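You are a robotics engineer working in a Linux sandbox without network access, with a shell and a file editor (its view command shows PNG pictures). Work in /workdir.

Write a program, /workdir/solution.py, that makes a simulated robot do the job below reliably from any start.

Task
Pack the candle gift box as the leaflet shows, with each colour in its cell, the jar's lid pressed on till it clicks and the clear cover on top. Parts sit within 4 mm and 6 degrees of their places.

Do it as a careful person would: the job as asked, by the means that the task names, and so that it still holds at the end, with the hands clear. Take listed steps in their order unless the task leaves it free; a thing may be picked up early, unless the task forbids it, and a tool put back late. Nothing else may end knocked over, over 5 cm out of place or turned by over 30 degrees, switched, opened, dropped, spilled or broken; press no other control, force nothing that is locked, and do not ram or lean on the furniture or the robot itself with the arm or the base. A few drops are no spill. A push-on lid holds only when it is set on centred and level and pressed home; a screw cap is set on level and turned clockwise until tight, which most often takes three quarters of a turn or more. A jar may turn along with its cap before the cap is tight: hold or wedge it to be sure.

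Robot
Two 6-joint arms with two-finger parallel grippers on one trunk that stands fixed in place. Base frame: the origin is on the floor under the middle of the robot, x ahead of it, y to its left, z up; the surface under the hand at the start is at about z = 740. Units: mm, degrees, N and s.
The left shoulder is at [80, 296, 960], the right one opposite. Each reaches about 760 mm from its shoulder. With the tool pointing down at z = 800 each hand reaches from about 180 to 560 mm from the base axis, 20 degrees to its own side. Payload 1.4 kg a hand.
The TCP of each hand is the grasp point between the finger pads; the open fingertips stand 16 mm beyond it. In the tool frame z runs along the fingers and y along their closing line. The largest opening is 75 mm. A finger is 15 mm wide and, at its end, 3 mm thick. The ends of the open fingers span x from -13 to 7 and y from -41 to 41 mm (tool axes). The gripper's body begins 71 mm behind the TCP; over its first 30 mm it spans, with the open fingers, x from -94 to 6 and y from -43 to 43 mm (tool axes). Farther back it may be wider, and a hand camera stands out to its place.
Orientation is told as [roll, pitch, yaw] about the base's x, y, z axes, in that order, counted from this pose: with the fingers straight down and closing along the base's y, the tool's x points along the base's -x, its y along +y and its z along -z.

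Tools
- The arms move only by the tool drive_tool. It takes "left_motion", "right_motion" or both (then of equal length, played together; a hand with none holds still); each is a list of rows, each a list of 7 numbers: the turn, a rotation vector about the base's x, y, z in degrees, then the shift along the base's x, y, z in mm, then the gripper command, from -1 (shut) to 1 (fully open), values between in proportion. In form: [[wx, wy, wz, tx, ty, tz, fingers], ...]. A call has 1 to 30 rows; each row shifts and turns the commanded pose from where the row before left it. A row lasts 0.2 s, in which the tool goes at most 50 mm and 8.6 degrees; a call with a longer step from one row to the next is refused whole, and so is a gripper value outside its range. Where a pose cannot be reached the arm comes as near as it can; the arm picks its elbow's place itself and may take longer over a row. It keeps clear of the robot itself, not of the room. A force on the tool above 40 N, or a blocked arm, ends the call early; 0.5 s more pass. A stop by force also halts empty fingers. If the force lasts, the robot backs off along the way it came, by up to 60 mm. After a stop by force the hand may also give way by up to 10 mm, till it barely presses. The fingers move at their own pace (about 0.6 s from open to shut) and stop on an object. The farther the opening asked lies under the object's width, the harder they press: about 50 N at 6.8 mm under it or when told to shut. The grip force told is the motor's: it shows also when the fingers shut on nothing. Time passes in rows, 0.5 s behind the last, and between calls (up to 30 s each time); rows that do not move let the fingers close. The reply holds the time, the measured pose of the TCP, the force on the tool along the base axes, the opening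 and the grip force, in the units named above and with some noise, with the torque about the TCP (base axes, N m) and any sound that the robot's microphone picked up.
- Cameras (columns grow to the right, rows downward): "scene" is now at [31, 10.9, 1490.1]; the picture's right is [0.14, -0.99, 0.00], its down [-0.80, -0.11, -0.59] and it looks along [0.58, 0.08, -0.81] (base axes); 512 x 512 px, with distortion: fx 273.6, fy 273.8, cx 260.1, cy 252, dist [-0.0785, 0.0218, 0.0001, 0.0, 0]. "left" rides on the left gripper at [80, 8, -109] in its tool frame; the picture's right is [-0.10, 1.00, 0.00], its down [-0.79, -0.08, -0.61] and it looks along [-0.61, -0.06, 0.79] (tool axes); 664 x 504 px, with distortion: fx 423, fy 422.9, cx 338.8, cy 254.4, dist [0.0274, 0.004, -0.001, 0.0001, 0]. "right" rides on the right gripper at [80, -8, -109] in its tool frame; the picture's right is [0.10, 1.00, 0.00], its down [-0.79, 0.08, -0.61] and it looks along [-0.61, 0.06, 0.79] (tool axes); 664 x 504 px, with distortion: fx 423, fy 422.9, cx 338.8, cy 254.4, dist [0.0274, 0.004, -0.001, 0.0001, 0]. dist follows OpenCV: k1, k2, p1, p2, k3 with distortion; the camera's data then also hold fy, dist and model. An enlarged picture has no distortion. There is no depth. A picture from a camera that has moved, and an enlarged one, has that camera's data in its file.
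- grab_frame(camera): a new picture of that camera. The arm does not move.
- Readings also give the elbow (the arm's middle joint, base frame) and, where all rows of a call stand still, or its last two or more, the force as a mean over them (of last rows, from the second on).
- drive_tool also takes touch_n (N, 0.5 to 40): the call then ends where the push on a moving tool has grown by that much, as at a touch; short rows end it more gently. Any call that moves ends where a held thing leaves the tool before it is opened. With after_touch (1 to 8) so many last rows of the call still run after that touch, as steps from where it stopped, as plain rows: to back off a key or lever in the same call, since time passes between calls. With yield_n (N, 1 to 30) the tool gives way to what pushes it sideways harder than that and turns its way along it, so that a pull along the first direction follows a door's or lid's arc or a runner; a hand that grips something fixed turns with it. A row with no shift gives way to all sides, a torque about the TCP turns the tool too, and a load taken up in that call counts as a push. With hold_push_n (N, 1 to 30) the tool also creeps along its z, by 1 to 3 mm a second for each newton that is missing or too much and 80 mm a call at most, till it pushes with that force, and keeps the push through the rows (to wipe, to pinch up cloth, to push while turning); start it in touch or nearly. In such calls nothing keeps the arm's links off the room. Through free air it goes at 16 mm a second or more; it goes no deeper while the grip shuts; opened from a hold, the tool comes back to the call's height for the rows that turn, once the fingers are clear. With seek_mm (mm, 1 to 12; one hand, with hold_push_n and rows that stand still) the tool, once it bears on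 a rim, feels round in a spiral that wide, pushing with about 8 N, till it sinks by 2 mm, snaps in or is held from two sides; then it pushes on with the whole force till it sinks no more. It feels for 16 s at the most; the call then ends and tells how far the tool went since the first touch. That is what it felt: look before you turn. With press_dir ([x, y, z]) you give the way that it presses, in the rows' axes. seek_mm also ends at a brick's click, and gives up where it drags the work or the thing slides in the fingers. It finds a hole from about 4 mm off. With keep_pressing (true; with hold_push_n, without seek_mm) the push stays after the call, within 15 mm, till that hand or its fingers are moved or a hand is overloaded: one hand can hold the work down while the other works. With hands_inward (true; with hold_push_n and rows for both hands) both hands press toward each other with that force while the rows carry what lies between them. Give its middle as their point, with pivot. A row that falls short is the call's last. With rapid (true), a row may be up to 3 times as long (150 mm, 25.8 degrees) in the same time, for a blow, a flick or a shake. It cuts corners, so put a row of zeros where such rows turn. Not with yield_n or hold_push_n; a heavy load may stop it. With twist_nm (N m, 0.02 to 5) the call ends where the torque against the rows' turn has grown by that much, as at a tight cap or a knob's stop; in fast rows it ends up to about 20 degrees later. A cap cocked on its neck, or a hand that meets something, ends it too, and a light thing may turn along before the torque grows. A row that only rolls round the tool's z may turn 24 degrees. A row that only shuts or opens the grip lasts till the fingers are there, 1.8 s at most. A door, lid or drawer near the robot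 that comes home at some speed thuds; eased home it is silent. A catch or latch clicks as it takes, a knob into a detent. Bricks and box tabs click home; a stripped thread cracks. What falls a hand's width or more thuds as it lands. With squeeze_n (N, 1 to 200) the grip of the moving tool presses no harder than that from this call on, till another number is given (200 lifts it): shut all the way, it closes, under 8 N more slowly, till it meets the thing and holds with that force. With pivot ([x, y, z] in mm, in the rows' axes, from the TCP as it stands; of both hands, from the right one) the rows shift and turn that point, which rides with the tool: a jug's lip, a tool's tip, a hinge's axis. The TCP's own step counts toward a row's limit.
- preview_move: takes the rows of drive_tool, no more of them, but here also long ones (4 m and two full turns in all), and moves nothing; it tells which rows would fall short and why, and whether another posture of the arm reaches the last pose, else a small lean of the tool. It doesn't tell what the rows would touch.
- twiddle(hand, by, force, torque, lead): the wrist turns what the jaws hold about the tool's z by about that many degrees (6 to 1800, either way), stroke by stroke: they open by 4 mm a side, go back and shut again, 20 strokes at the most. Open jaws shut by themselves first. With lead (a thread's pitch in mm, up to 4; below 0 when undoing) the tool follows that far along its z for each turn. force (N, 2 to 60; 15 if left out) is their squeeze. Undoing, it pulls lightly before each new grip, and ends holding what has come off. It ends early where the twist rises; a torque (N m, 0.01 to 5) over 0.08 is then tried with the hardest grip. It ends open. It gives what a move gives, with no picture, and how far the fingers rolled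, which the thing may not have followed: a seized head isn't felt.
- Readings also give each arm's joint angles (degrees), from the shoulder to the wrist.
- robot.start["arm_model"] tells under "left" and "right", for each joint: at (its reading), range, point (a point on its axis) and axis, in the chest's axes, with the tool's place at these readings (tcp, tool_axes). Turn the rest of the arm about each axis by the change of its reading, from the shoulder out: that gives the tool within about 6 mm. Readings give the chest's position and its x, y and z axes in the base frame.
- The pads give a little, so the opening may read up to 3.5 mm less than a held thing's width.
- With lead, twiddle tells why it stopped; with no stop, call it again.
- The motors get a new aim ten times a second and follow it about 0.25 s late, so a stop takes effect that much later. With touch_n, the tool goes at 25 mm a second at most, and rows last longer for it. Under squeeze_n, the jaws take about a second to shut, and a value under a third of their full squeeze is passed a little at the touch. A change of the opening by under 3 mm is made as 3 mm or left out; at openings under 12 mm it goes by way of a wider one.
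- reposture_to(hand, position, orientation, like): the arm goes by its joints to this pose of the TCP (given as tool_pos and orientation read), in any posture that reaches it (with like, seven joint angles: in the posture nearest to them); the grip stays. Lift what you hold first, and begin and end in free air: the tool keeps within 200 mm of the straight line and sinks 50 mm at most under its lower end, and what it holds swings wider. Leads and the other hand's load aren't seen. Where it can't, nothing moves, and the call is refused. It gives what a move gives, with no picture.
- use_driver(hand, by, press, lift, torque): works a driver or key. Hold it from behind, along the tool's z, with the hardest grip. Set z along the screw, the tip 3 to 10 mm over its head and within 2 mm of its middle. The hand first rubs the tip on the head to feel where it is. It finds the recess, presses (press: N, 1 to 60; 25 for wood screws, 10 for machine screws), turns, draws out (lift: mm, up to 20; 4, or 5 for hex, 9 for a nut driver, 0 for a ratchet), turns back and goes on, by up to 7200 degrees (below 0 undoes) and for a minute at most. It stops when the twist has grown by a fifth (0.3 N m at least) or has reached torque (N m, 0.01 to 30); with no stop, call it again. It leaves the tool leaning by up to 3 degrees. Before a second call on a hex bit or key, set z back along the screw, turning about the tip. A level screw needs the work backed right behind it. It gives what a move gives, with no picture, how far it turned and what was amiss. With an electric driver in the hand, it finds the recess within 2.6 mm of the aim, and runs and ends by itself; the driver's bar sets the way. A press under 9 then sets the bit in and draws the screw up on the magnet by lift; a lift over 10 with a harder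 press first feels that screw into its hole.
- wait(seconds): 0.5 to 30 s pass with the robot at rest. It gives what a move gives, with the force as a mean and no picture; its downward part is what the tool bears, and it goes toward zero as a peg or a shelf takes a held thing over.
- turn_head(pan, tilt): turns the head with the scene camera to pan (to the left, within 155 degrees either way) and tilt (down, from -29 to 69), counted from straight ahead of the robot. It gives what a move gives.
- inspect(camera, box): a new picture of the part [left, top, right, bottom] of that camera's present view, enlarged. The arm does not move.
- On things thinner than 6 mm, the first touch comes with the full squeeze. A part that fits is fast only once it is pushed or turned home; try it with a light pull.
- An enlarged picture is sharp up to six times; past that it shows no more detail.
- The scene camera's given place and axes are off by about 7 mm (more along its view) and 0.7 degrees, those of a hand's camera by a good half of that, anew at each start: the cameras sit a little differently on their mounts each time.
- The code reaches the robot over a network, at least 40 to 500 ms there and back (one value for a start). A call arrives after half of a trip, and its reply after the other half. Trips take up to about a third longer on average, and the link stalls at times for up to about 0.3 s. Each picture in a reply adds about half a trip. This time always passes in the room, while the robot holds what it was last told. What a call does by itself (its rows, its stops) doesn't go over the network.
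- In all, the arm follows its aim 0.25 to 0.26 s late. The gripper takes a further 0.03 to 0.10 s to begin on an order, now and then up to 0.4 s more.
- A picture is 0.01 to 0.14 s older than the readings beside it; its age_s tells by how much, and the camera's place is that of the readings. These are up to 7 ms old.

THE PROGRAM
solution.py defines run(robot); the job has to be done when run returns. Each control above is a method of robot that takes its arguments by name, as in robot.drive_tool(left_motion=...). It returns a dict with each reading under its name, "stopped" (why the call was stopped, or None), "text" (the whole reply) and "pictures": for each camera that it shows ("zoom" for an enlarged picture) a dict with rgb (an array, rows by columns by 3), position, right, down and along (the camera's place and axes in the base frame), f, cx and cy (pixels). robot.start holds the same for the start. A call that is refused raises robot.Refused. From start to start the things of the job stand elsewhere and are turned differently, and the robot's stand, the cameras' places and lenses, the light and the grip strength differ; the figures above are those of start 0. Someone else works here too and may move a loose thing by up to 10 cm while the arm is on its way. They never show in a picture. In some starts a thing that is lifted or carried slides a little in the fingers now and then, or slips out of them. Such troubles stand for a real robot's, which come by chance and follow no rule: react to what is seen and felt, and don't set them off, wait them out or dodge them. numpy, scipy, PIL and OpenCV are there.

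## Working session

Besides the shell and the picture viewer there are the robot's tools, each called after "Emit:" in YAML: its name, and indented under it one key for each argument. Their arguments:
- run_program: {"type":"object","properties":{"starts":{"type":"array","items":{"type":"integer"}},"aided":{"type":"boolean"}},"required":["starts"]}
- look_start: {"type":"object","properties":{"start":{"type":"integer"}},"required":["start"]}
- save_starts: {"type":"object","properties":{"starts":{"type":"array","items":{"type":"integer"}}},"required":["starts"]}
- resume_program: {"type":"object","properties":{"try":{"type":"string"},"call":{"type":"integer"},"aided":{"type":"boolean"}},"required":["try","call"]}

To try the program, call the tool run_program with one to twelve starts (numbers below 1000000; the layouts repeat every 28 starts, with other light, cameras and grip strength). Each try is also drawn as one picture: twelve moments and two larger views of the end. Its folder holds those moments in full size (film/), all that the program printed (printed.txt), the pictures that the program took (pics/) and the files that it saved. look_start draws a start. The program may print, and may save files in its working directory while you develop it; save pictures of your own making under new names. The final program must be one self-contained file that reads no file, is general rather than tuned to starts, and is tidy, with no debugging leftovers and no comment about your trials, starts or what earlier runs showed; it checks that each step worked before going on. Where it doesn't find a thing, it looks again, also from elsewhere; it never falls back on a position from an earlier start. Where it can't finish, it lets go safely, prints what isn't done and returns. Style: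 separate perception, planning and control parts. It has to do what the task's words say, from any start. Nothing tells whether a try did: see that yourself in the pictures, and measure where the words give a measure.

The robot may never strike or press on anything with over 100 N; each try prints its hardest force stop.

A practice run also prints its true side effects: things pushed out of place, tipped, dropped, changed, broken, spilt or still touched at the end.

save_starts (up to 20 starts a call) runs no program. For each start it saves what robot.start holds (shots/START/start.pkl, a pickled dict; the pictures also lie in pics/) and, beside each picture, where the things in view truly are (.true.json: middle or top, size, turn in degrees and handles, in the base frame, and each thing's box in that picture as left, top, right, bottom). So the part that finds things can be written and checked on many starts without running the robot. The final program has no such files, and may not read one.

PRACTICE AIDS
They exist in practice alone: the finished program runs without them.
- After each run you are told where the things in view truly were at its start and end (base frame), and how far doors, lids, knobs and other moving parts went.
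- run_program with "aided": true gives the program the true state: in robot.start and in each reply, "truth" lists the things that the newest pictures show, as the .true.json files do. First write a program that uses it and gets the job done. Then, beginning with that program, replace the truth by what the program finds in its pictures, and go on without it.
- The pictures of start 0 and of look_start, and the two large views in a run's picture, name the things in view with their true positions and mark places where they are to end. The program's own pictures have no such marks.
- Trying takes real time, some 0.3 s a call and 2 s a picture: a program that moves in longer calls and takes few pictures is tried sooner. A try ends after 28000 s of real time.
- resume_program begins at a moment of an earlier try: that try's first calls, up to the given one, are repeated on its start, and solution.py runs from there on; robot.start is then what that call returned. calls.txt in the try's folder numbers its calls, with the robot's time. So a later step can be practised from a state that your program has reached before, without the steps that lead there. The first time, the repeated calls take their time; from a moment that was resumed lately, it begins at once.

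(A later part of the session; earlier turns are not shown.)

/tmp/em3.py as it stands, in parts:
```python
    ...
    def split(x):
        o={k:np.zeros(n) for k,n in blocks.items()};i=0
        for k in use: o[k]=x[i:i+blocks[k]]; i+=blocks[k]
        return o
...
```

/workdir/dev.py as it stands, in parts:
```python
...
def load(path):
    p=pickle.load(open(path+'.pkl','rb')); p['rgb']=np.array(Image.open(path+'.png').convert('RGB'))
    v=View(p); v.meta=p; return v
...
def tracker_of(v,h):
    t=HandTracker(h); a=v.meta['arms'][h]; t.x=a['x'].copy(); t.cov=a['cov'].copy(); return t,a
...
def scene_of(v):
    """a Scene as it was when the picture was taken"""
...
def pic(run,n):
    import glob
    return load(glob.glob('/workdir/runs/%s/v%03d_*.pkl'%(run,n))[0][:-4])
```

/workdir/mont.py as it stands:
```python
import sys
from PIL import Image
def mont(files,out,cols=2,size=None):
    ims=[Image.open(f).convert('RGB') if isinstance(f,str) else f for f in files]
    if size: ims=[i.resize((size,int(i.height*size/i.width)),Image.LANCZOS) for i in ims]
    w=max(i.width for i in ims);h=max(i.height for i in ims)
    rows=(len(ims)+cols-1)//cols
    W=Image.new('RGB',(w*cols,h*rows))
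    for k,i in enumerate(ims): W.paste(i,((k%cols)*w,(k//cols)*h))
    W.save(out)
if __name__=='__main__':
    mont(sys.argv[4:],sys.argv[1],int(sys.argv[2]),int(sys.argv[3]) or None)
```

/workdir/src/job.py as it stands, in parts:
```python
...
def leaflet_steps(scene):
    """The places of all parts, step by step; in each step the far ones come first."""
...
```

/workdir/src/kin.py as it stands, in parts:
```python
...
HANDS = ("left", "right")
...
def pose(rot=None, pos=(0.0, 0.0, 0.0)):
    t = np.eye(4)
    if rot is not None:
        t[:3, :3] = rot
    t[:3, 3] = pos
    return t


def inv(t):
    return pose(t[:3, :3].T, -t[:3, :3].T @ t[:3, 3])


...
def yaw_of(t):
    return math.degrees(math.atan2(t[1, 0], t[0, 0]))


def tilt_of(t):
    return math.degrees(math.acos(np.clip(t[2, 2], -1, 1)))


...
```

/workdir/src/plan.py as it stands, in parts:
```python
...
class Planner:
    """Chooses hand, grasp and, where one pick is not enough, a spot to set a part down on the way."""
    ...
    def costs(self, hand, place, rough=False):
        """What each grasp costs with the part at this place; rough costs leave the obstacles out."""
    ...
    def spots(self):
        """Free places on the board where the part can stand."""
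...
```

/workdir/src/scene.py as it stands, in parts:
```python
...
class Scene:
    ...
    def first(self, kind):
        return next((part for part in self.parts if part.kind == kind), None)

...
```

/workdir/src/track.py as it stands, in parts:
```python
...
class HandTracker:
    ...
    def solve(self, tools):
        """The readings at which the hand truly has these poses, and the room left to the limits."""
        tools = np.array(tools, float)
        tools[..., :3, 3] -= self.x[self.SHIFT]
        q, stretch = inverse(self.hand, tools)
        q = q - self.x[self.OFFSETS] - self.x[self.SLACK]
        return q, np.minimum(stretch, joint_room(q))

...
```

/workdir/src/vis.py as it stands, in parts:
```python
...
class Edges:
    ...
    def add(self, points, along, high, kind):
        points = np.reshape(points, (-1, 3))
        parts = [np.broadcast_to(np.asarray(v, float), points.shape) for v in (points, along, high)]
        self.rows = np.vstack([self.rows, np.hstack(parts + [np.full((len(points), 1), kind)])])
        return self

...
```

```bash
cd /workdir; cat dev.py; cat devplan.py; cat replay.py; ls runs/027_start22 runs/027_start22/*/ | head -40; cat runs/027_start22/log.txt | cut -c1-250; for s in 20 26; do echo == $s; grep -n "SURVEY" -A3 runs/027_start$s/log.txt | tail -8 | cut -c1-400; done
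```

```text
import sys,pickle,glob,os
sys.path.insert(0,'/workdir/src')
from vis import *
from PIL import Image
from mont import mont
np.set_printoptions(precision=2,suppress=True,linewidth=160)
def load(path):
    p=pickle.load(open(path+'.pkl','rb')); p['rgb']=np.array(Image.open(path+'.png').convert('RGB'))
    v=View(p); v.meta=p; return v
def darkmask(v):
    im=cv2.GaussianBlur(v.rgb,(0,0),1.5).astype(int)
    m=((im.max(2)<75)&(im.max(2)-im.min(2)<30)).astype(np.uint8)
    m=cv2.morphologyEx(m,cv2.MORPH_OPEN,np.ones((5,5),np.uint8))
    v.blocked=cv2.dilate(m,np.ones((9,9),np.uint8))>0
def draw(v,items,scale=1,crop=None):
    im=cv2.resize(v.rgb,None,fx=scale,fy=scale,interpolation=cv2.INTER_CUBIC)
    for px,col in items:
        for p in np.atleast_2d(px):
            if np.abs(p).max()<5000: cv2.circle(im,tuple(np.rint(((p+.5)*scale-.5)*8).astype(int)),8,col,-1,cv2.LINE_AA,3)
    if crop: im=im[crop[1]*scale:crop[3]*scale,crop[0]*scale:crop[2]*scale]
    return Image.fromarray(im)
def toolread(st,h): return pose(Rotation.from_euler('xyz',st[h+'_orientation'],degrees=True).as_matrix()@TOOL_DOWN,st[h+'_tool_pos'])
from track import *
def tracker_of(v,h):
    t=HandTracker(h); a=v.meta['arms'][h]; t.x=a['x'].copy(); t.cov=a['cov'].copy(); return t,a
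def handcam(v,learn=True):
    h=v.meta['cam']; t,a=tracker_of(v,h); t.block_hand(v,a['opening'])
    box=(v.meta.get('extra') or {}).get('box')
    if learn and box is not None: v.fit=t.learn_pose(v,a['q'],[(box_edges,box)])
    v.tracker=t; v.tool=t.tool(a['q']); return t.camera(a['q'])
def truth(v,key): return [t for t in v.meta['truth'] if key in t['name']]
def show(sight,x,scale=2,pad=25,found=True):
    rows,px,_,_=sight.lay_out(x)
    lo=np.maximum(px.min(0)-pad,0).astype(int); hi=(px.max(0)+pad).astype(int)
    return draw(sight.view,[(px,(0,255,255))]+([(sight.found,(255,0,0))] if found else []),scale,(*lo,*hi))
def tiles(ims,out,cols,size=400):
    res=[]
    for im in ims:
        s=size/max(im.size); res.append(im.resize((int(im.width*s),int(im.height*s)),Image.LANCZOS))
    mont(res,out,cols)
def scene_of(v):
    """a Scene as it was when the picture was taken"""
    import scene as S
    st=v.meta['scene']; sc=S.Scene(None)
    for k in ('box','board','leaflet','error','balance','scheme'): setattr(sc,k,st[k])
    sc.stock=st.get('stock',sc.stock)
    sc.parts=[Part(k,p.copy(),c) for k,c,p in st['parts']]
    if v.meta['cam']=='scene': v.camera=nudged(v.told,sc.error)
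    sc.views=[v]
    return sc
def pic(run,n):
    import glob
    return load(glob.glob('/workdir/runs/%s/v%03d_*.pkl'%(run,n))[0][:-4])
import sys,time; sys.path.insert(0,'/workdir')
from replay import *
from plan import *
def truth_scene(st):
    b,tr=LAY[st]; sc=Scene(None); sc.box=pose(None,(*b,749)); sc.board=sc.box@pose(None,(-35,25,0))
    sc.leaflet=sc.board@pose(axis_rot(1,-60),(195,-35,-7)); sc.scheme=dict(zip(CELLS,[dict(o='orange',g='green',p='pink',b='blue')[c] for c in 'ogpbbpgo']))
    rng=np.random.default_rng(st)
    for t in tr:
        n=t['name']; c=np.array(t['centre'],float)
        k='short' if 'short' in n else 'long' if 'long' in n else 'tulip' if 'tulip' in n else 'jar' if 'white jar' in n else 'lid' if 'lid' in n else 'cover' if 'cover' in n else None
        if not k: continue
        p=Part(k,None,n.split()[0] if k=='tulip' else None); R=np.eye(3); h=p.size[2]/2
        if k=='cover': R=axis_rot(2,t['yaw']); h=45
        if k in ROUND:
            d,out=sc.board_depth(c); R=exp_rot(np.cross(UP,out)*t['tilt'])@axis_rot(2,rng.uniform(0,60))
        p.pose=pose(R,c-R[:,2]*h); sc.parts.append(p)
    return sc
def goals(sc):
    b=sc.box
    g=[(k,None,b@p) for k in CARDS for p in card_places(k)]+[('jar',None,b@pose(None,UP*5)),('lid',None,b@pose(None,UP*47))]
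    g+=[('tulip',sc.scheme[c],b@pose(axis_rot(2,90),(*(PITCH*c),5))) for c in CELLS]
    return g+[('cover',None,b@pose(axis_rot(2,90),UP*4))]
def desc(leg):
    def f(T): return '%d'%round(math.copysign(math.degrees(math.acos(-T[2,2])),-T[2,0]))
    return '%s%s(%.0f)'%(leg.hand[0].upper(),f(leg.pick),leg.cost)
if __name__=='__main__':
  for st in [int(a) for a in sys.argv[1:]] or range(20):
    sc=truth_scene(st); tk={h:HandTracker(h) for h in HANDS}; done=[]; out=[]; t0=time.time(); n=0
    for k,col,goal in goals(sc):
        s=(col or k)[:3]+':'
        for _ in range(5):
            legs=[Planner(sc,tk,p).towards(goal) for p in sc.parts if p.kind==k and p.colour==col and not any(p is d for d in done)]
            legs=[l for l in legs if l]
            if not legs: s+='FAIL'; break
            l=min(legs,key=lambda l:l.cost+100*(tilt_of(l.part.pose)>45)); l.part.pose=l.drop; s+=desc(l); n+=1
            if norm((l.drop-goal)[:3,3])<1: done.append(l.part); break
        else: s+='LOOP'
        out.append(s)
    print(st,LAY[st][0],'%d legs %.0fs'%(n,time.time()-t0),*out,flush=True)
from dev import *
import scene as S, vis
class Replay:
    """feeds saved scene pictures back, choosing by window"""
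    def __init__(s,files): s.files=list(files); s.used=[]
    def take(s,robot,camera,box=None):
        best=None
        for f in s.files:
            m=pickle.load(open(f+'.pkl','rb'))
            if m['cam']!=camera or (m['box'] is None)!=(box is None): continue
            d=0 if box is None else np.abs(np.array(m['box'])-box).sum()
            if best is None or d<best[0]: best=(d,f)
        v=load(best[1]); s.used.append(v); return v
def compare(sc,tr,b,verbose=True):
    W=pose(None,(b[0],b[1],749))@inv(sc.box); out=[]
    left=[t for t in tr if not any(k in t['name'] for k in('board','gift box'))]
    for p in sc.parts:
        key={'jar':'white jar','lid':'wooden','tulip':'%s tulip'%p.colour}.get(p.kind,p.kind); c=apply(W@p.pose,UP*(45 if p.kind=='cover' else p.size[2]/2))
        cand=[t for t in left if key in t['name']]
        t=min(cand,key=lambda t:norm(t['centre']-c)) if cand else None
        if t is None or norm(t['centre']-c)>15: out.append('FALSE %s %s %.2f'%(p.name,c,p.share)); continue
        left.remove(t); e=c-t['centre']; dt=tilt_of(p.pose)-(t['tilt'] if t['tilt']<170 else 180-t['tilt'])
        if verbose or norm(e)>2.5 or abs(dt)>3 or p.share<S.ENOUGH[p.kind]+.12: out.append('%s e=%s tilt %.0f/%d sh %.2f'%(p.name,e.round(1),tilt_of(p.pose),t['tilt'],p.share))
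    return out+['MISSED %s %s t%d'%(t['name'],t['centre'],t['tilt']) for t in left]
def overlay(sc,v):
    return draw(v,[(v.pixels_of(apply(p.pose,p.edges(apply(inv(p.pose),v.camera[:3,3])).rows[:,:3])),(0,255,255)) for p in sc.parts])
LAY=pickle.load(open('/workdir/layouts.pkl','rb'))
runs/027_start22:
calls.txt
film
film.png
log.txt
pics
plays.pkl
printed.txt
solution.py
v000_s_.pkl
v000_s_.png
v001_sz_.pkl
v001_sz_.png
v002_sz_.pkl
v002_sz_.png
v003_sz_.pkl
v003_sz_.png
v004_sz_.pkl
v004_sz_.png
v005_sz_.pkl
v005_sz_.png
v006_s_.pkl
v006_s_.png
v007_sz_.pkl
v007_sz_.png
v008_sz_.pkl
v008_sz_.png
v009_sz_.pkl
v009_sz_.png
v010_sz_.pkl
v010_sz_.png
v011_sz_.pkl
v011_sz_.png
v012_s_.pkl
v012_s_.png
v013_sz_.pkl
v013_sz_.png
v014_sz_.pkl
v014_sz_.png
v015_sz_.pkl
   travel left lack -12.0 18
   travel right lack -12.0 35
TROUBLE the leaflet's colours cannot be found
== 20
781-   travel left lack -12.0 18
782-   travel left lack -12.0 16
--
788:SURVEY 14 box [528.95  59.03] -0.76
789-TROUBLE the part for the next place cannot be found or reached
790-   box v311 score 363 share 0.81 [ 0. -0. -0.]
791:SURVEY 14 box [528.95  59.03] -0.76
792-TROUBLE the part for the next place cannot be found or reached
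== 26
811-   travel left lack -12.0 17
812-   travel left lack -12.0 16
--
818:SURVEY 14 box [546.89  80.54] 1.08
819-TROUBLE the part for the next place cannot be found or reached
820-   box v320 score 379 share 0.84 [ 0.    0.01 -0.  ]
821:SURVEY 14 box [546.9   80.54] 1.08
822-TROUBLE the part for the next place cannot be found or reached
```

```bash
cd /workdir; python3 mont.py /tmp/m.png 4 400 runs/027_start22/v00{0,4,5}_*.png runs/027_start22/v0{10,11,16,17,23}_*.png; for s in 20 26; do sed -n '640,700p' runs/027_start$s/log.txt | grep -n "SURVEY\|cover\|LEG\|TROUBLE" | cut -c1-250 | head -12; done
```

```text
11:SURVEY 14 box [528.94  59.03] -0.76
14:SURVEY 14 box [528.94  59.03] -0.76
23:SURVEY 14 box [528.94  59.03] -0.76
24:TROUBLE the part for the next place cannot be found or reached
26:SURVEY 14 box [528.95  59.03] -0.76
28:SURVEY 14 box [528.94  59.02] -0.76
37:SURVEY 14 box [528.94  59.02] -0.76
38:TROUBLE the part for the next place cannot be found or reached
40:SURVEY 14 box [528.95  59.02] -0.76
42:SURVEY 14 box [528.95  59.03] -0.76
51:SURVEY 14 box [528.95  59.03] -0.76
52:TROUBLE the part for the next place cannot be found or reached
7:SURVEY 14 box [546.89  80.55] 1.08
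9:LEG 888 orange tulip right cost 10 [ 556.75 -185.1   776.  ] -> [485.99  21.39 754.  ] [ 0.41  0.12 -0.91]
41:SURVEY 14 box [546.9   80.54] 1.08
44:SURVEY 14 box [546.89  80.54] 1.09
53:SURVEY 14 box [546.89  80.54] 1.09
54:TROUBLE the part for the next place cannot be found or reached
56:SURVEY 14 box [546.89  80.54] 1.08
58:SURVEY 14 box [546.9   80.54] 1.08
```

View /tmp/m.png

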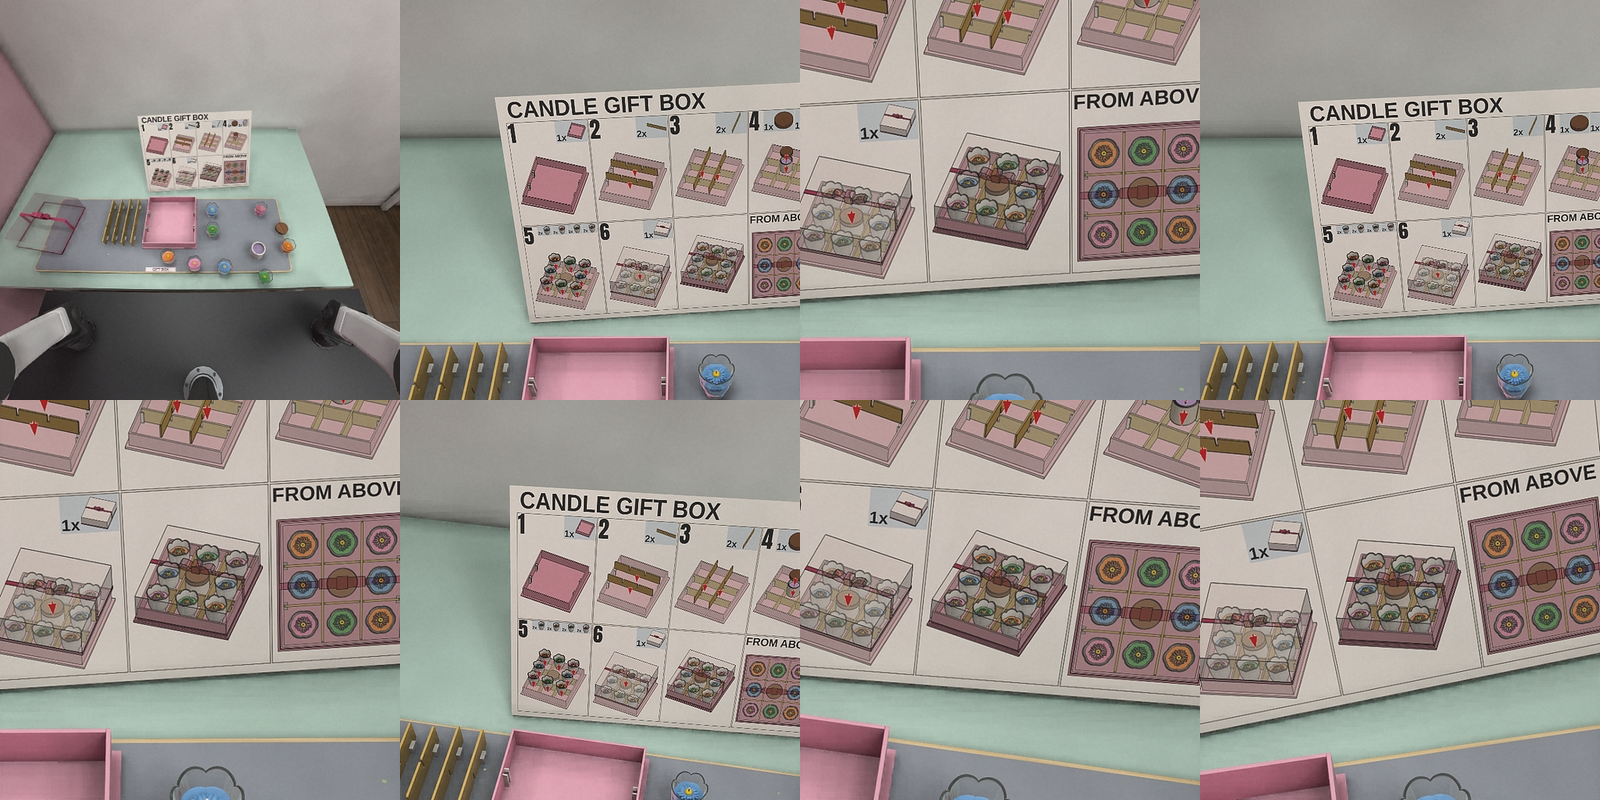

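```bash
cd /workdir; cat > /tmp/lf.py <<'EOF'
import sys; sys.path.insert(0,'/workdir')
import builtins; builtins.log=lambda *a:None
from dev import *
import glob
seen=set()
for d in sorted(glob.glob('/workdir/runs/02[1237]_start*')):
    st=int(d.split('start')[1])%28
    if st in seen: continue
    fs=sorted(glob.glob(d+'/v01[0-9]_*.pkl'))
    if not fs: continue
    m=pickle.load(open(fs[-1],'rb'))
    sc=m['scene']
    if sc['leaflet'] is None: continue
    seen.add(st)
    L=sc['leaflet']; B=sc['board']
    print(st,'board',B[:2,3],'leaflet',L[:2,3],'rel',(inv(B)@L)[:2,3],'yaw %.0f'%math.degrees(math.atan2(-L[0,1],L[1,1])))
EOF
python3 /tmp/lf.py; ls runs/027_start20 | tail -32 | grep png; ls runs/027_start26 | tail -32 | grep png
```

```text
0 board [442.37  43.28] leaflet [662.45  44.94] rel [220.08   0.21] yaw 9
1 board [405.28  -3.84] leaflet [591.4   16.08] rel [186.08  20.25] yaw 4
11 board [502.1   90.37] leaflet [722.33  53.1 ] rel [220.27 -37.06] yaw -14
12 board [492.45 -11.71] leaflet [682.4   14.22] rel [190.06  25.06] yaw -1
16 board [406.11 -71.3 ] leaflet [ 611.54 -111.64] rel [205.77 -38.52] yaw -0
19 board [552.08  82.09] leaflet [761.01 -14.88] rel [208.79 -97.27] yaw -13
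2 board [453.57  34.94] leaflet [679.74 -11.87] rel [226.4  -45.68] yaw 9
4 board [398.4  -7.3] leaflet [615.65 -65.1 ] rel [216.72 -59.74] yaw -2
6 board [499.85 140.98] leaflet [731.48 112.49] rel [231.5 -29.5] yaw -4
7 board [510.33  -2.71] leaflet [717.06  58.19] rel [207.42  58.52] yaw -0
8 board [498.7   91.76] leaflet [717.09  70.15] rel [218.61 -19.3 ] yaw 7
9 board [441.13  88.59] leaflet [686.38 119.65] rel [245.09  32.32] yaw -9
10 board [447.98  33.23] leaflet [672.3   26.67] rel [224.36  -4.88] yaw 4
13 board [434.8  134.26] leaflet [647.08  46.65] rel [212.38 -87.36] yaw 8
14 board [458.26 -50.85] leaflet [ 645.75 -128.53] rel [186.58 -79.83] yaw -6
15 board [406.86 -60.53] leaflet [ 637.95 -164.92] rel [ 231.71 -103.02] yaw 3
17 board [463.18  40.27] leaflet [673.26  41.47] rel [210.08   0.9 ] yaw -6
18 board [381.67 142.78] leaflet [616.53 156.3 ] rel [234.96  11.51] yaw -2
3 board [450.71 -12.44] leaflet [629.38 -95.65] rel [179.33 -81.79] yaw -1
5 board [399.58  97.38] leaflet [633.44  46.24] rel [234.1  -50.04] yaw 11
20 board [499.22  82.99] leaflet [725.47 -15.34] rel [227.75 -94.79] yaw 2
21 board [443.14 138.88] leaflet [650.09 155.27] rel [206.99  15.92] yaw -2
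22 board [399.76 143.4 ] leaflet [596.33 117.87] rel [196.45 -26.45] yaw 4
23 board [395.78 -21.41] leaflet [625.27 -93.97] rel [230.11 -70.57] yaw 15
24 board [438.64  -1.13] leaflet [634.4  -99.99] rel [195.39 -99.59] yaw 5
25 board [493.46  36.89] leaflet [715.9   60.45] rel [222.39  23.98] yaw -1
26 board [547.33 100.28] leaflet [736.29 139.02] rel [189.14  37.91] yaw -5
27 board [450.01 133.63] leaflet [648.48  51.65] rel [198.1  -82.86] yaw -7
v298_sz_survey.png
v299_sz_survey.png
v300_sz_survey.png
v301_sz_survey.png
v302_sz_survey.png
v303_sz_survey.png
v304_sz_survey.png
v305_l_closer.png
v306_l_closer.png
v307_l_closer.png
v308_r_closer.png
v309_r_closer.png
v310_r_closer.png
v311_sz_survey.png
v312_sz_survey.png
v313_sz_survey.png
v307_sz_survey.png
v308_sz_survey.png
v309_sz_survey.png
v310_sz_survey.png
v311_sz_survey.png
v312_sz_survey.png
v313_sz_survey.png
v314_l_closer.png
v315_l_closer.png
v316_l_closer.png
v317_r_closer.png
v318_r_closer.png
v319_r_closer.png
v320_sz_survey.png
v321_sz_survey.png
v322_sz_survey.png
```

```bash
cd /workdir; python3 mont.py /tmp/m.png 2 700 runs/027_start20/v000_*.png runs/027_start26/v000_*.png; cat src/models.py | sed -n 1,120p
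```

```text
from vis import *

# ---------------------------------------------------------------- perception: the shapes of the parts
# Every part's frame has its origin under its middle, with z up.

BOARD_Z, TABLE_Z = 749.0, 740.0
FLANGE, BOX_OUT, BOX_IN = np.array([102.0, 96.0]), np.array([96.0, 90.0]), np.array([93.0, 87.0])
FLANGE_TOP, BOX_FLOOR, BOX_TOP = 4.0, 5.0, 39.0
PITCH = np.array([62.0, 58.0])
BOARD_HALF, MAT_HALF = np.array([150.0, 440.0]), np.array([145.7, 435.3])
RACK = {"long": [(35.0, 106.0, 0.0), (35.0, 139.0, 0.0)], "short": [(35.0, 172.0, 0.0), (35.0, 205.0, 0.0)]}
CARD_HEIGHT, CARD_HALF = 34.0, 1.5
KNOT_TOP, LID_SEAT = 90.0, 42.0
# Half the length, half the width and the height of each kind of part.
SIZES = {"short": (86.0, CARD_HALF, CARD_HEIGHT), "long": (92.0, CARD_HALF, CARD_HEIGHT), "jar": (23.0, 23.0, 48.0),
         "lid": (23.0, 23.0, 16.0), "closed jar": (23.0, 23.0, 58.0), "tulip": (22.0, 22.0, 54.0), "cover": (94.0, 100.0, 72.0)}
CARDS, ROUND = ("short", "long"), ("jar", "lid", "closed jar", "tulip")
WAX = {"orange": ORANGE, "green": GREEN, "blue": BLUE, "pink": PINK}
WAX_PROFILE = [(12.0, 8.5), (16.2, 16.0), (18.1, 24.0), (18.3, 37.2)]
LEAFLET_HALF, LEAFLET_HEIGHT, LEAFLET_SLOPE = 210.5, 301.0, 60.0
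FINGER_FRONT, FINGER_TIP = 6.5, 15.8
FULL_OPENING = 75.0


def box_blocks():
    blocks = [[[-FLANGE[0], -FLANGE[1], 0], [FLANGE[0], FLANGE[1], FLANGE_TOP]]]
    for axis in (0, 1):
        for sign in (1, -1):
            out, along = np.eye(3)[axis] * sign, np.eye(3)[1 - axis] * BOX_OUT[1 - axis]
            corners = np.array([out * BOX_IN[axis] - along, out * BOX_OUT[axis] + along + UP * BOX_TOP])
            blocks.append([corners.min(0), corners.max(0)])
    return blocks


def box_edges(eye, covers=()):
    """Rim, flange and floor lines of the box; covers are further blocks that hide them."""
    edges = Edges()
    for axis in (0, 1):
        for sign in (1, -1):
            out, along = np.eye(3)[axis] * sign, np.eye(3)[1 - axis]
            lines = [(BOX_OUT, BOX_TOP, -out, RED), (BOX_IN, BOX_TOP, out, RED)]
            lines.append((FLANGE, 0.0, UP, PINK) if eye @ out > FLANGE[axis] else (FLANGE, FLANGE_TOP, -out, PINK))
            if eye @ out < BOX_IN[axis] - 10:
                lines.append((BOX_IN, FLANGE_TOP + 0.3, -out, RED))
            for half, z, high, kind in lines:
                middle = out * half[axis] + UP * z
                edges.line(middle - along * half[1 - axis], middle + along * half[1 - axis], high, kind,
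                           8.0 if half is BOX_IN and z < BOX_TOP else 4.0)
    for x in PITCH[0] / 2 * np.array([1, -1]):
        for sign in (1, -1):
            if eye[1] * sign < BOX_IN[1] - 30:
                for dx, side in ((5.6, -1), (1.8, 1), (-1.8, -1), (-5.6, 1)):
                    foot = np.array([x + dx, sign * (BOX_IN[1] - 6), 0])
                    edges.line(foot + UP * 16, foot + UP * 28, [side, 0, 0], LIGHT, 3.0)
    return edges.without_hidden(eye, box_blocks() + list(covers))


def card_edges(eye, kind):
    """Outline and top face of a divider, with its length along x."""
    half = SIZES[kind][0]
    slot = PITCH[1] / 2 if kind == "short" else PITCH[0] / 2
    whole, broken = [(-half, half)], [(-half, -slot - 5), (5 - slot, slot - 5), (slot + 5, half)]
    top, bottom = (broken, whole) if kind == "short" else (whole, broken)
    edge_on = CARD_HEIGHT * (abs(eye[1]) - CARD_HALF) < 0.006 * eye @ eye
    edges = Edges()
    for sign in (1, -1):
        y = sign * CARD_HALF
        facing = eye[1] * sign > CARD_HALF
        for a, b in top:
            edges.line([a, y, CARD_HEIGHT], [b, y, CARD_HEIGHT], [0, -sign, 0], LIGHT if facing else CARD, 3.0)
        for a, b in bottom if facing and not edge_on else []:
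            edges.line([a, y, 0], [b, y, 0], UP, CARD, 3.0)
        x = sign * half
        if eye[0] * sign > half:
            for side in (1, -1):
                if eye[1] * side <= CARD_HALF:
                    edges.line([x, side * CARD_HALF, 1], [x, side * CARD_HALF, CARD_HEIGHT], [0, -side, 0], CARD, 1.5)
            edges.line([x, -0.6, 0], [x, 0.6, 0], UP, CARD, 0.2)
        else:
            if not edge_on:
                y = math.copysign(CARD_HALF, eye[1])
                edges.line([x, y, 1], [x, y, CARD_HEIGHT], [-sign, 0, 0], CARD, 1.5)
            edges.line([x, -0.6, CARD_HEIGHT], [x, 0.6, CARD_HEIGHT], [-sign, 0, 0], CARD, 0.2)
    return edges


def card_places(kind):
    """Where the dividers of a kind stand in the box's frame."""
    if kind == "short":
        return [pose(axis_rot(2, 90), (s * PITCH[0] / 2, 0, BOX_FLOOR)) for s in (1, -1)]
    return [pose(None, (0, s * PITCH[1] / 2, BOX_FLOOR)) for s in (-1, 1)]


def wax_edges(eye, colour):
    return Edges().outline(eye, WAX_PROFILE, WAX[colour])


def tulip_edges(eye, colour):
    """The wax, its yellow heart and the glass's rim of six lobes."""
    def rim(angles):
        dip = 1 - np.abs(np.cos(3 * angles)) ** 0.77
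        radius = 21.8 - 1.6 * dip
        return np.stack([radius * np.cos(angles), radius * np.sin(angles), 55.3 - 5.1 * dip], 1)

    angles = np.radians(np.arange(2.5, 360, 5))
    angles = angles[np.abs(np.cos(3 * angles)) > 0.15]
    along = rim(angles + 1e-3) - rim(angles)
    edges = Edges().add(rim(angles), along / np.linalg.norm(along, axis=1, keepdims=True), UP, WIRE)
    edges = edges.without_hidden(eye, [[[-17, -17, 16], [17, 17, 38]]])
    wax = wax_edges(eye, colour).rows
    if unit(eye - UP * 42.5)[2] > 0.3:
        edges.ball(eye, UP * 42.5, 3.9, YELLOW)
    else:
        wax = wax[wax[:, 2] > WAX_PROFILE[0][1]]
        edges.outline(eye, [(12.6, 0.0), (13.0, 4.5)], LIGHT, -1)
        edges.rows = edges.rows[np.abs(edges.rows[:, 2] - 4.5) > 0.1]
    return Edges(np.vstack([wax, edges.rows]))


def flower_edges(eye, colour):
```

View /tmp/m.png

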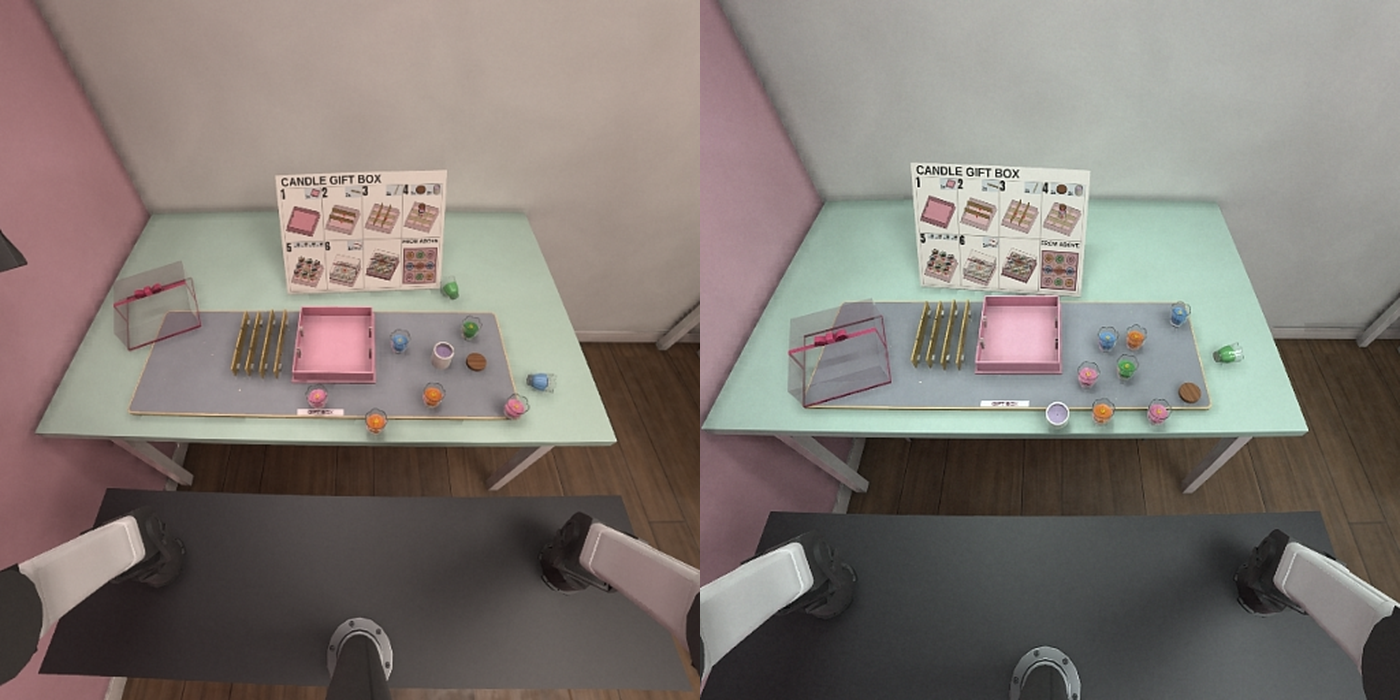

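```bash
cd /workdir; cat > /tmp/c1.py <<'EOF'
import sys; sys.path.insert(0,'/workdir')
import builtins; builtins.log=lambda *a:None
from dev import *
from job import *
for run,n in (('027_start20',313),('027_start26',322)):
    v=pic(run,n); sc=scene_of(v); tk={h:tracker_of(v,h)[0] for h in HANDS}
    c=sc.first('cover'); print(run,c.pose[:3,3],'yaw %.0f tilt %.1f'%(yaw_of(c.pose),tilt_of(c.pose)))
    goal=leaflet_steps(sc)[-1][0].pose
    pl=Planner(sc,tk,c)
    for h in HANDS:
        for nm,pz in (('pick',c.pose),('goal',goal)):
            tools=pz@pl.grasps; q,room=tk[h].solve(tools)
            ab=tools.copy(); ab[...,2,3]+=66; r2=tk[h].solve(ab)[1]
            print(h,nm,'room',room.max(1).round(0),'\n   above',r2.max(1).round(0),'\n   cost',pl.costs(h,pz).min(1).round(0))
    print('spots',len(pl.spots()))
EOF
python3 /tmp/c1.py; sed -n 120,256p src/models.py | grep -n "def cover_edges" -A32; grep -n "def solve" -B2 -A22 src/track.py; grep -n "def ik\|def arm_ik\|def solve\|def readings" -A45 src/kin.py | head -90
```

```text
027_start20 [657.91 535.82 740.29] yaw 113 tilt 2.3
left pick room [-145. -139. -134. -129. -126. -123. -122. -122. -122. -124. -125. -127. -131. -135. -140.] 
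   above [-148. -144. -141. -139. -137. -136. -136. -137. -138. -138. -140. -141. -143. -146. -150.] 
   cost [10047. 10044. 10041. 10038. 10035. 10034. 10033. 10034. 10035. 10037. 10038. 10040. 10043. 10045. 10048.]
left goal room [ 9. 10. 10. 10.  8.  6.  3.  1. 16. 27. 33. 38. 42. 42. 36.] 
   above [  9.  10.  10.  10.   8.   6.  -9. -19.  -5.   7.  18.  24.  29.  35.  36.] 
   cost [10045.    32.    22.    16.    15.    17. 10031. 10032. 10033.    14.     9.    10.    11.    14.    16.]
right pick room [-394. -404. -417. -433. -450. -470. -491. -512. -494. -479. -465. -452. -439. -425. -412.] 
   above [-397. -408. -423. -440. -459. -479. -501. -522. -504. -489. -475. -461. -448. -434. -420.] 
   cost [10046. 10043. 10040. 10037. 10035. 10033. 10032. 10033. 10034. 10036. 10037. 10039. 10041. 10044. 10047.]
right goal room [-11.  -7.  -5.  -4.  -4. -21. -46. -71. -50. -32. -16.  -4.  14.  28.  42.] 
   above [-11.  -7.  -5.  -4. -16. -40. -65. -89. -69. -51. -36. -20.  -4.  11.  27.] 
   cost [10044. 10041. 10038. 10035. 10033. 10032. 10031. 10032. 10033. 10035. 10036. 10038. 10040.    19.    16.]
spots 12
027_start26 [519.49 474.75 749.  ] yaw 110 tilt 0.0
left pick room [-13.  -7.   4.   9.  12.  14.  15.  15.  14.  12.  10.   8.   4.  -2. -11.] 
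   above [-20. -17. -14.  -9.  -5.  -2.  -2.  -2.  -4.  -6.  -9. -15. -17. -20. -23.] 
   cost [10046. 10043. 10040. 10037. 10034. 10032. 10030. 10033. 10034. 10036. 10037. 10039. 10041. 10044. 10047.]
left goal room [ 10.  12.  12.  12.  10.   8.  -6. -23.  -9.   3.  13.  23.  32.  40.  37.] 
   above [ 10.  12.  12.  12.   7.  -8. -25. -43. -29. -17.  -6.   4.  14.  23.  33.] 
   cost [10045.    31.    21.    14.    14. 10032. 10031. 10032. 10033. 10035. 10037.    24.    15.    15.    17.]
right pick room [-244. -254. -268. -286. -306. -329. -354. -379. -357. -339. -323. -308. -292. -277. -263.] 
   above [-247. -258. -274. -294. -316. -340. -365. -390. -369. -351. -335. -319. -303. -287. -271.] 
   cost [10044. 10042. 10039. 10036. 10033. 10032. 10031. 10032. 10033. 10035. 10036. 10038. 10040. 10043. 10045.]
right goal room [  -4.   -1.   -8.  -24.  -42.  -63.  -86. -109.  -89.  -72.  -58.  -44.  -30.  -17.   -4.] 
   above [  -4.   -4.  -19.  -37.  -57.  -79. -102. -125. -106.  -90.  -75.  -61.  -46.  -32.  -17.] 
   cost [10044. 10041. 10039. 10036. 10033. 10032. 10031. 10032. 10033. 10035. 10036. 10038. 10040. 10043. 10046.]
spots 12
30:def cover_edges(eye):
31-    """The dark trim round the foot, and the ribbon, which runs along x."""
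32-    edges = Edges()
33-    for s in (1, -1):
34-        edges.line([-93, s * 99, 2.5], [93, s * 99, 2.5], UP, TRIM)
35-        for u in (1, -1):
36-            edges.line([s * 93, u * 99, 2.5], [s * 93, u * 9, 2.5], UP, TRIM)
37-            edges.line([s * 42, u * 5, 71.2], [s * 93, u * 5, 71.2], [0, u, 0], PALE, 3.0)
38-            if abs(eye[0] - s * 93) > 0.25 * norm(eye):
39-                edges.line([s * 93.5, u * 5, 6], [s * 93.5, u * 5, 70], [0, u, 0], PALE, 3.0)
40-        if eye[0] * s < 93:
41-            edges.line([s * 93.5, -3, 71.2], [s * 93.5, 3, 71.2], [s, 0, 0], PALE, 1.0)
42-    return edges.without_hidden(eye, [[[-37, -10, 72], [37, 10, KNOT_TOP]]])
43-
44-
45-def board_edges(eye):
46-    edges = Edges()
47-    for axis in (0, 1):
48-        for sign in (1, -1):
49-            out, along = np.eye(3)[axis] * sign, np.eye(3)[1 - axis] * (MAT_HALF[1 - axis] - 12)
50-            edges.line(out * MAT_HALF[axis] - along, out * MAT_HALF[axis] + along, out, ORANGE, 8.0 - 4.0 * axis)
51-    return edges
52-
53-
54-def leaflet_edges(eye):
55-    """The lines that frame the leaflet's eight pictures; x runs up the sheet."""
56-    edges = Edges()
57-    for x in (7.0, 138.7, 270.7):
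58-        edges.line([x, -201.2, 0], [x, 202.6, 0], [1, 0, 0], WIRE, 6.0)
59-    for y in (202.6, 102.1, 0.4, -100.7, -201.2):
60-        edges.line([7.0, y, 0], [270.7, y, 0], [0, 1, 0], WIRE, 6.0)
61-    return edges
62-
49-        return self.tool(q, x) @ self.mount(x)
50-
51:    def solve(self, tools):
52-        """The readings at which the hand truly has these poses, and the room left to the limits."""
53-        tools = np.array(tools, float)
54-        tools[..., :3, 3] -= self.x[self.SHIFT]
55-        q, stretch = inverse(self.hand, tools)
56-        q = q - self.x[self.OFFSETS] - self.x[self.SLACK]
57-        return q, np.minimum(stretch, joint_room(q))
58-
59-    def moved(self, degrees):
60-        keep = math.exp(-degrees / 25.0)
61-        self.x[self.SLACK] *= keep
62-        self.cov[self.SLACK] *= keep
63-        self.cov[:, self.SLACK] *= keep
64-        self.cov[self.SLACK, self.SLACK] += np.diag(self.SLACK_SPREAD ** 2 * (1 - keep ** 2))
65-
66-    def linearised(self, locate):
67-        """The pose locate(state), its slope over the state, and its covariance."""
68-        now = locate(self.x)
69-        slope = np.stack([gap(locate(self.x + 0.01 * e), now) / 0.01 for e in np.eye(len(self.x))], 1)
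70-        return now, slope, slope @ self.cov @ slope.T + np.diag([1e-4] * 3 + [1e-3] * 3)
71-
72-    def absorb(self, slope, spread, fit):
73-        inverse_spread = np.linalg.inv(spread)
```

```bash
cd /workdir; python3 - <<'EOF'
import json,glob
t=json.load(open(glob.glob('shots/0/pics/*scene*.true.json')[0]))
for x in (t if isinstance(t,list) else t.get('things',t)):
    if 'cover' in str(x)[:200]: print(x)
import pickle
L=pickle.load(open('layouts.pkl','rb'))
for k,(b,tr) in L.items():
    for x in tr:
        if 'cover' in x['name']: print(k,b,x['centre'],x['yaw'],x['tilt'])
EOF
ls runs/027_start25 runs/027_start21 | grep "cover.*png"; python3 mont.py /tmp/m.png 3 560 $(ls runs/027_start25/*cover_pick.png runs/027_start21/*cover_pick.png runs/027_start27/*cover_pick.png | head -6)
```

```text
{'name': 'clear box cover', 'centre': [412.0, 436.0, 794.0], 'size': [188.0, 200.0, 90.0], 'yaw': 82.0, 'tilt': 0, 'foot_top_z': [749.0, 839.0], 'handles': [[412.0, 436.0, 830.0]], 'box': [91, 239, 182, 319]}
0 (483, 15) [412.0, 436.0, 794.0] 82.0 0
1 (433, -35) [509.0, 395.0, 792.0] -165.0 3
2 (483, 15) [408.0, 401.0, 794.0] 67.0 0
3 (483, -35) [481.0, 360.0, 794.0] 157.0 0
4 (433, -35) [361.0, 372.0, 794.0] 90.0 0
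5 (433, 65) [358.0, 432.0, 794.0] 169.0 0
6 (533, 115) [543.0, 498.0, 794.0] -123.0 0
7 (533, -35) [573.0, 318.0, 794.0] -179.0 0
8 (533, 65) [482.0, 501.0, 794.0] -115.0 0
9 (483, 65) [507.0, 513.0, 792.0] -92.0 3
10 (483, 15) [419.0, 445.0, 794.0] 144.0 0
11 (533, 65) [542.0, 453.0, 794.0] 60.0 0
12 (533, -35) [440.0, 353.0, 794.0] -29.0 0
13 (483, 115) [416.0, 512.0, 794.0] 136.0 0
14 (483, -85) [474.0, 352.0, 794.0] -178.0 0
15 (433, -85) [472.0, 309.0, 794.0] -117.0 0
16 (433, -85) [485.0, 319.0, 793.0] -146.0 4
17 (483, 15) [531.0, 406.0, 794.0] -27.0 0
18 (433, 115) [407.0, 497.0, 794.0] -138.0 0
19 (583, 65) [680.0, 452.0, 792.0] 5.0 3
v140_l_cover_pick.png
v141_l_cover_pick.png
v142_l_cover_place.png
v143_sz_cover_place.png
v144_l_cover_place.png
v145_sz_cover_place.png
v139_l_cover_pick.png
v140_l_cover_pick.png
v141_l_cover_place.png
v142_sz_cover_place.png
v143_l_cover_place.png
v144_sz_cover_place.png
```

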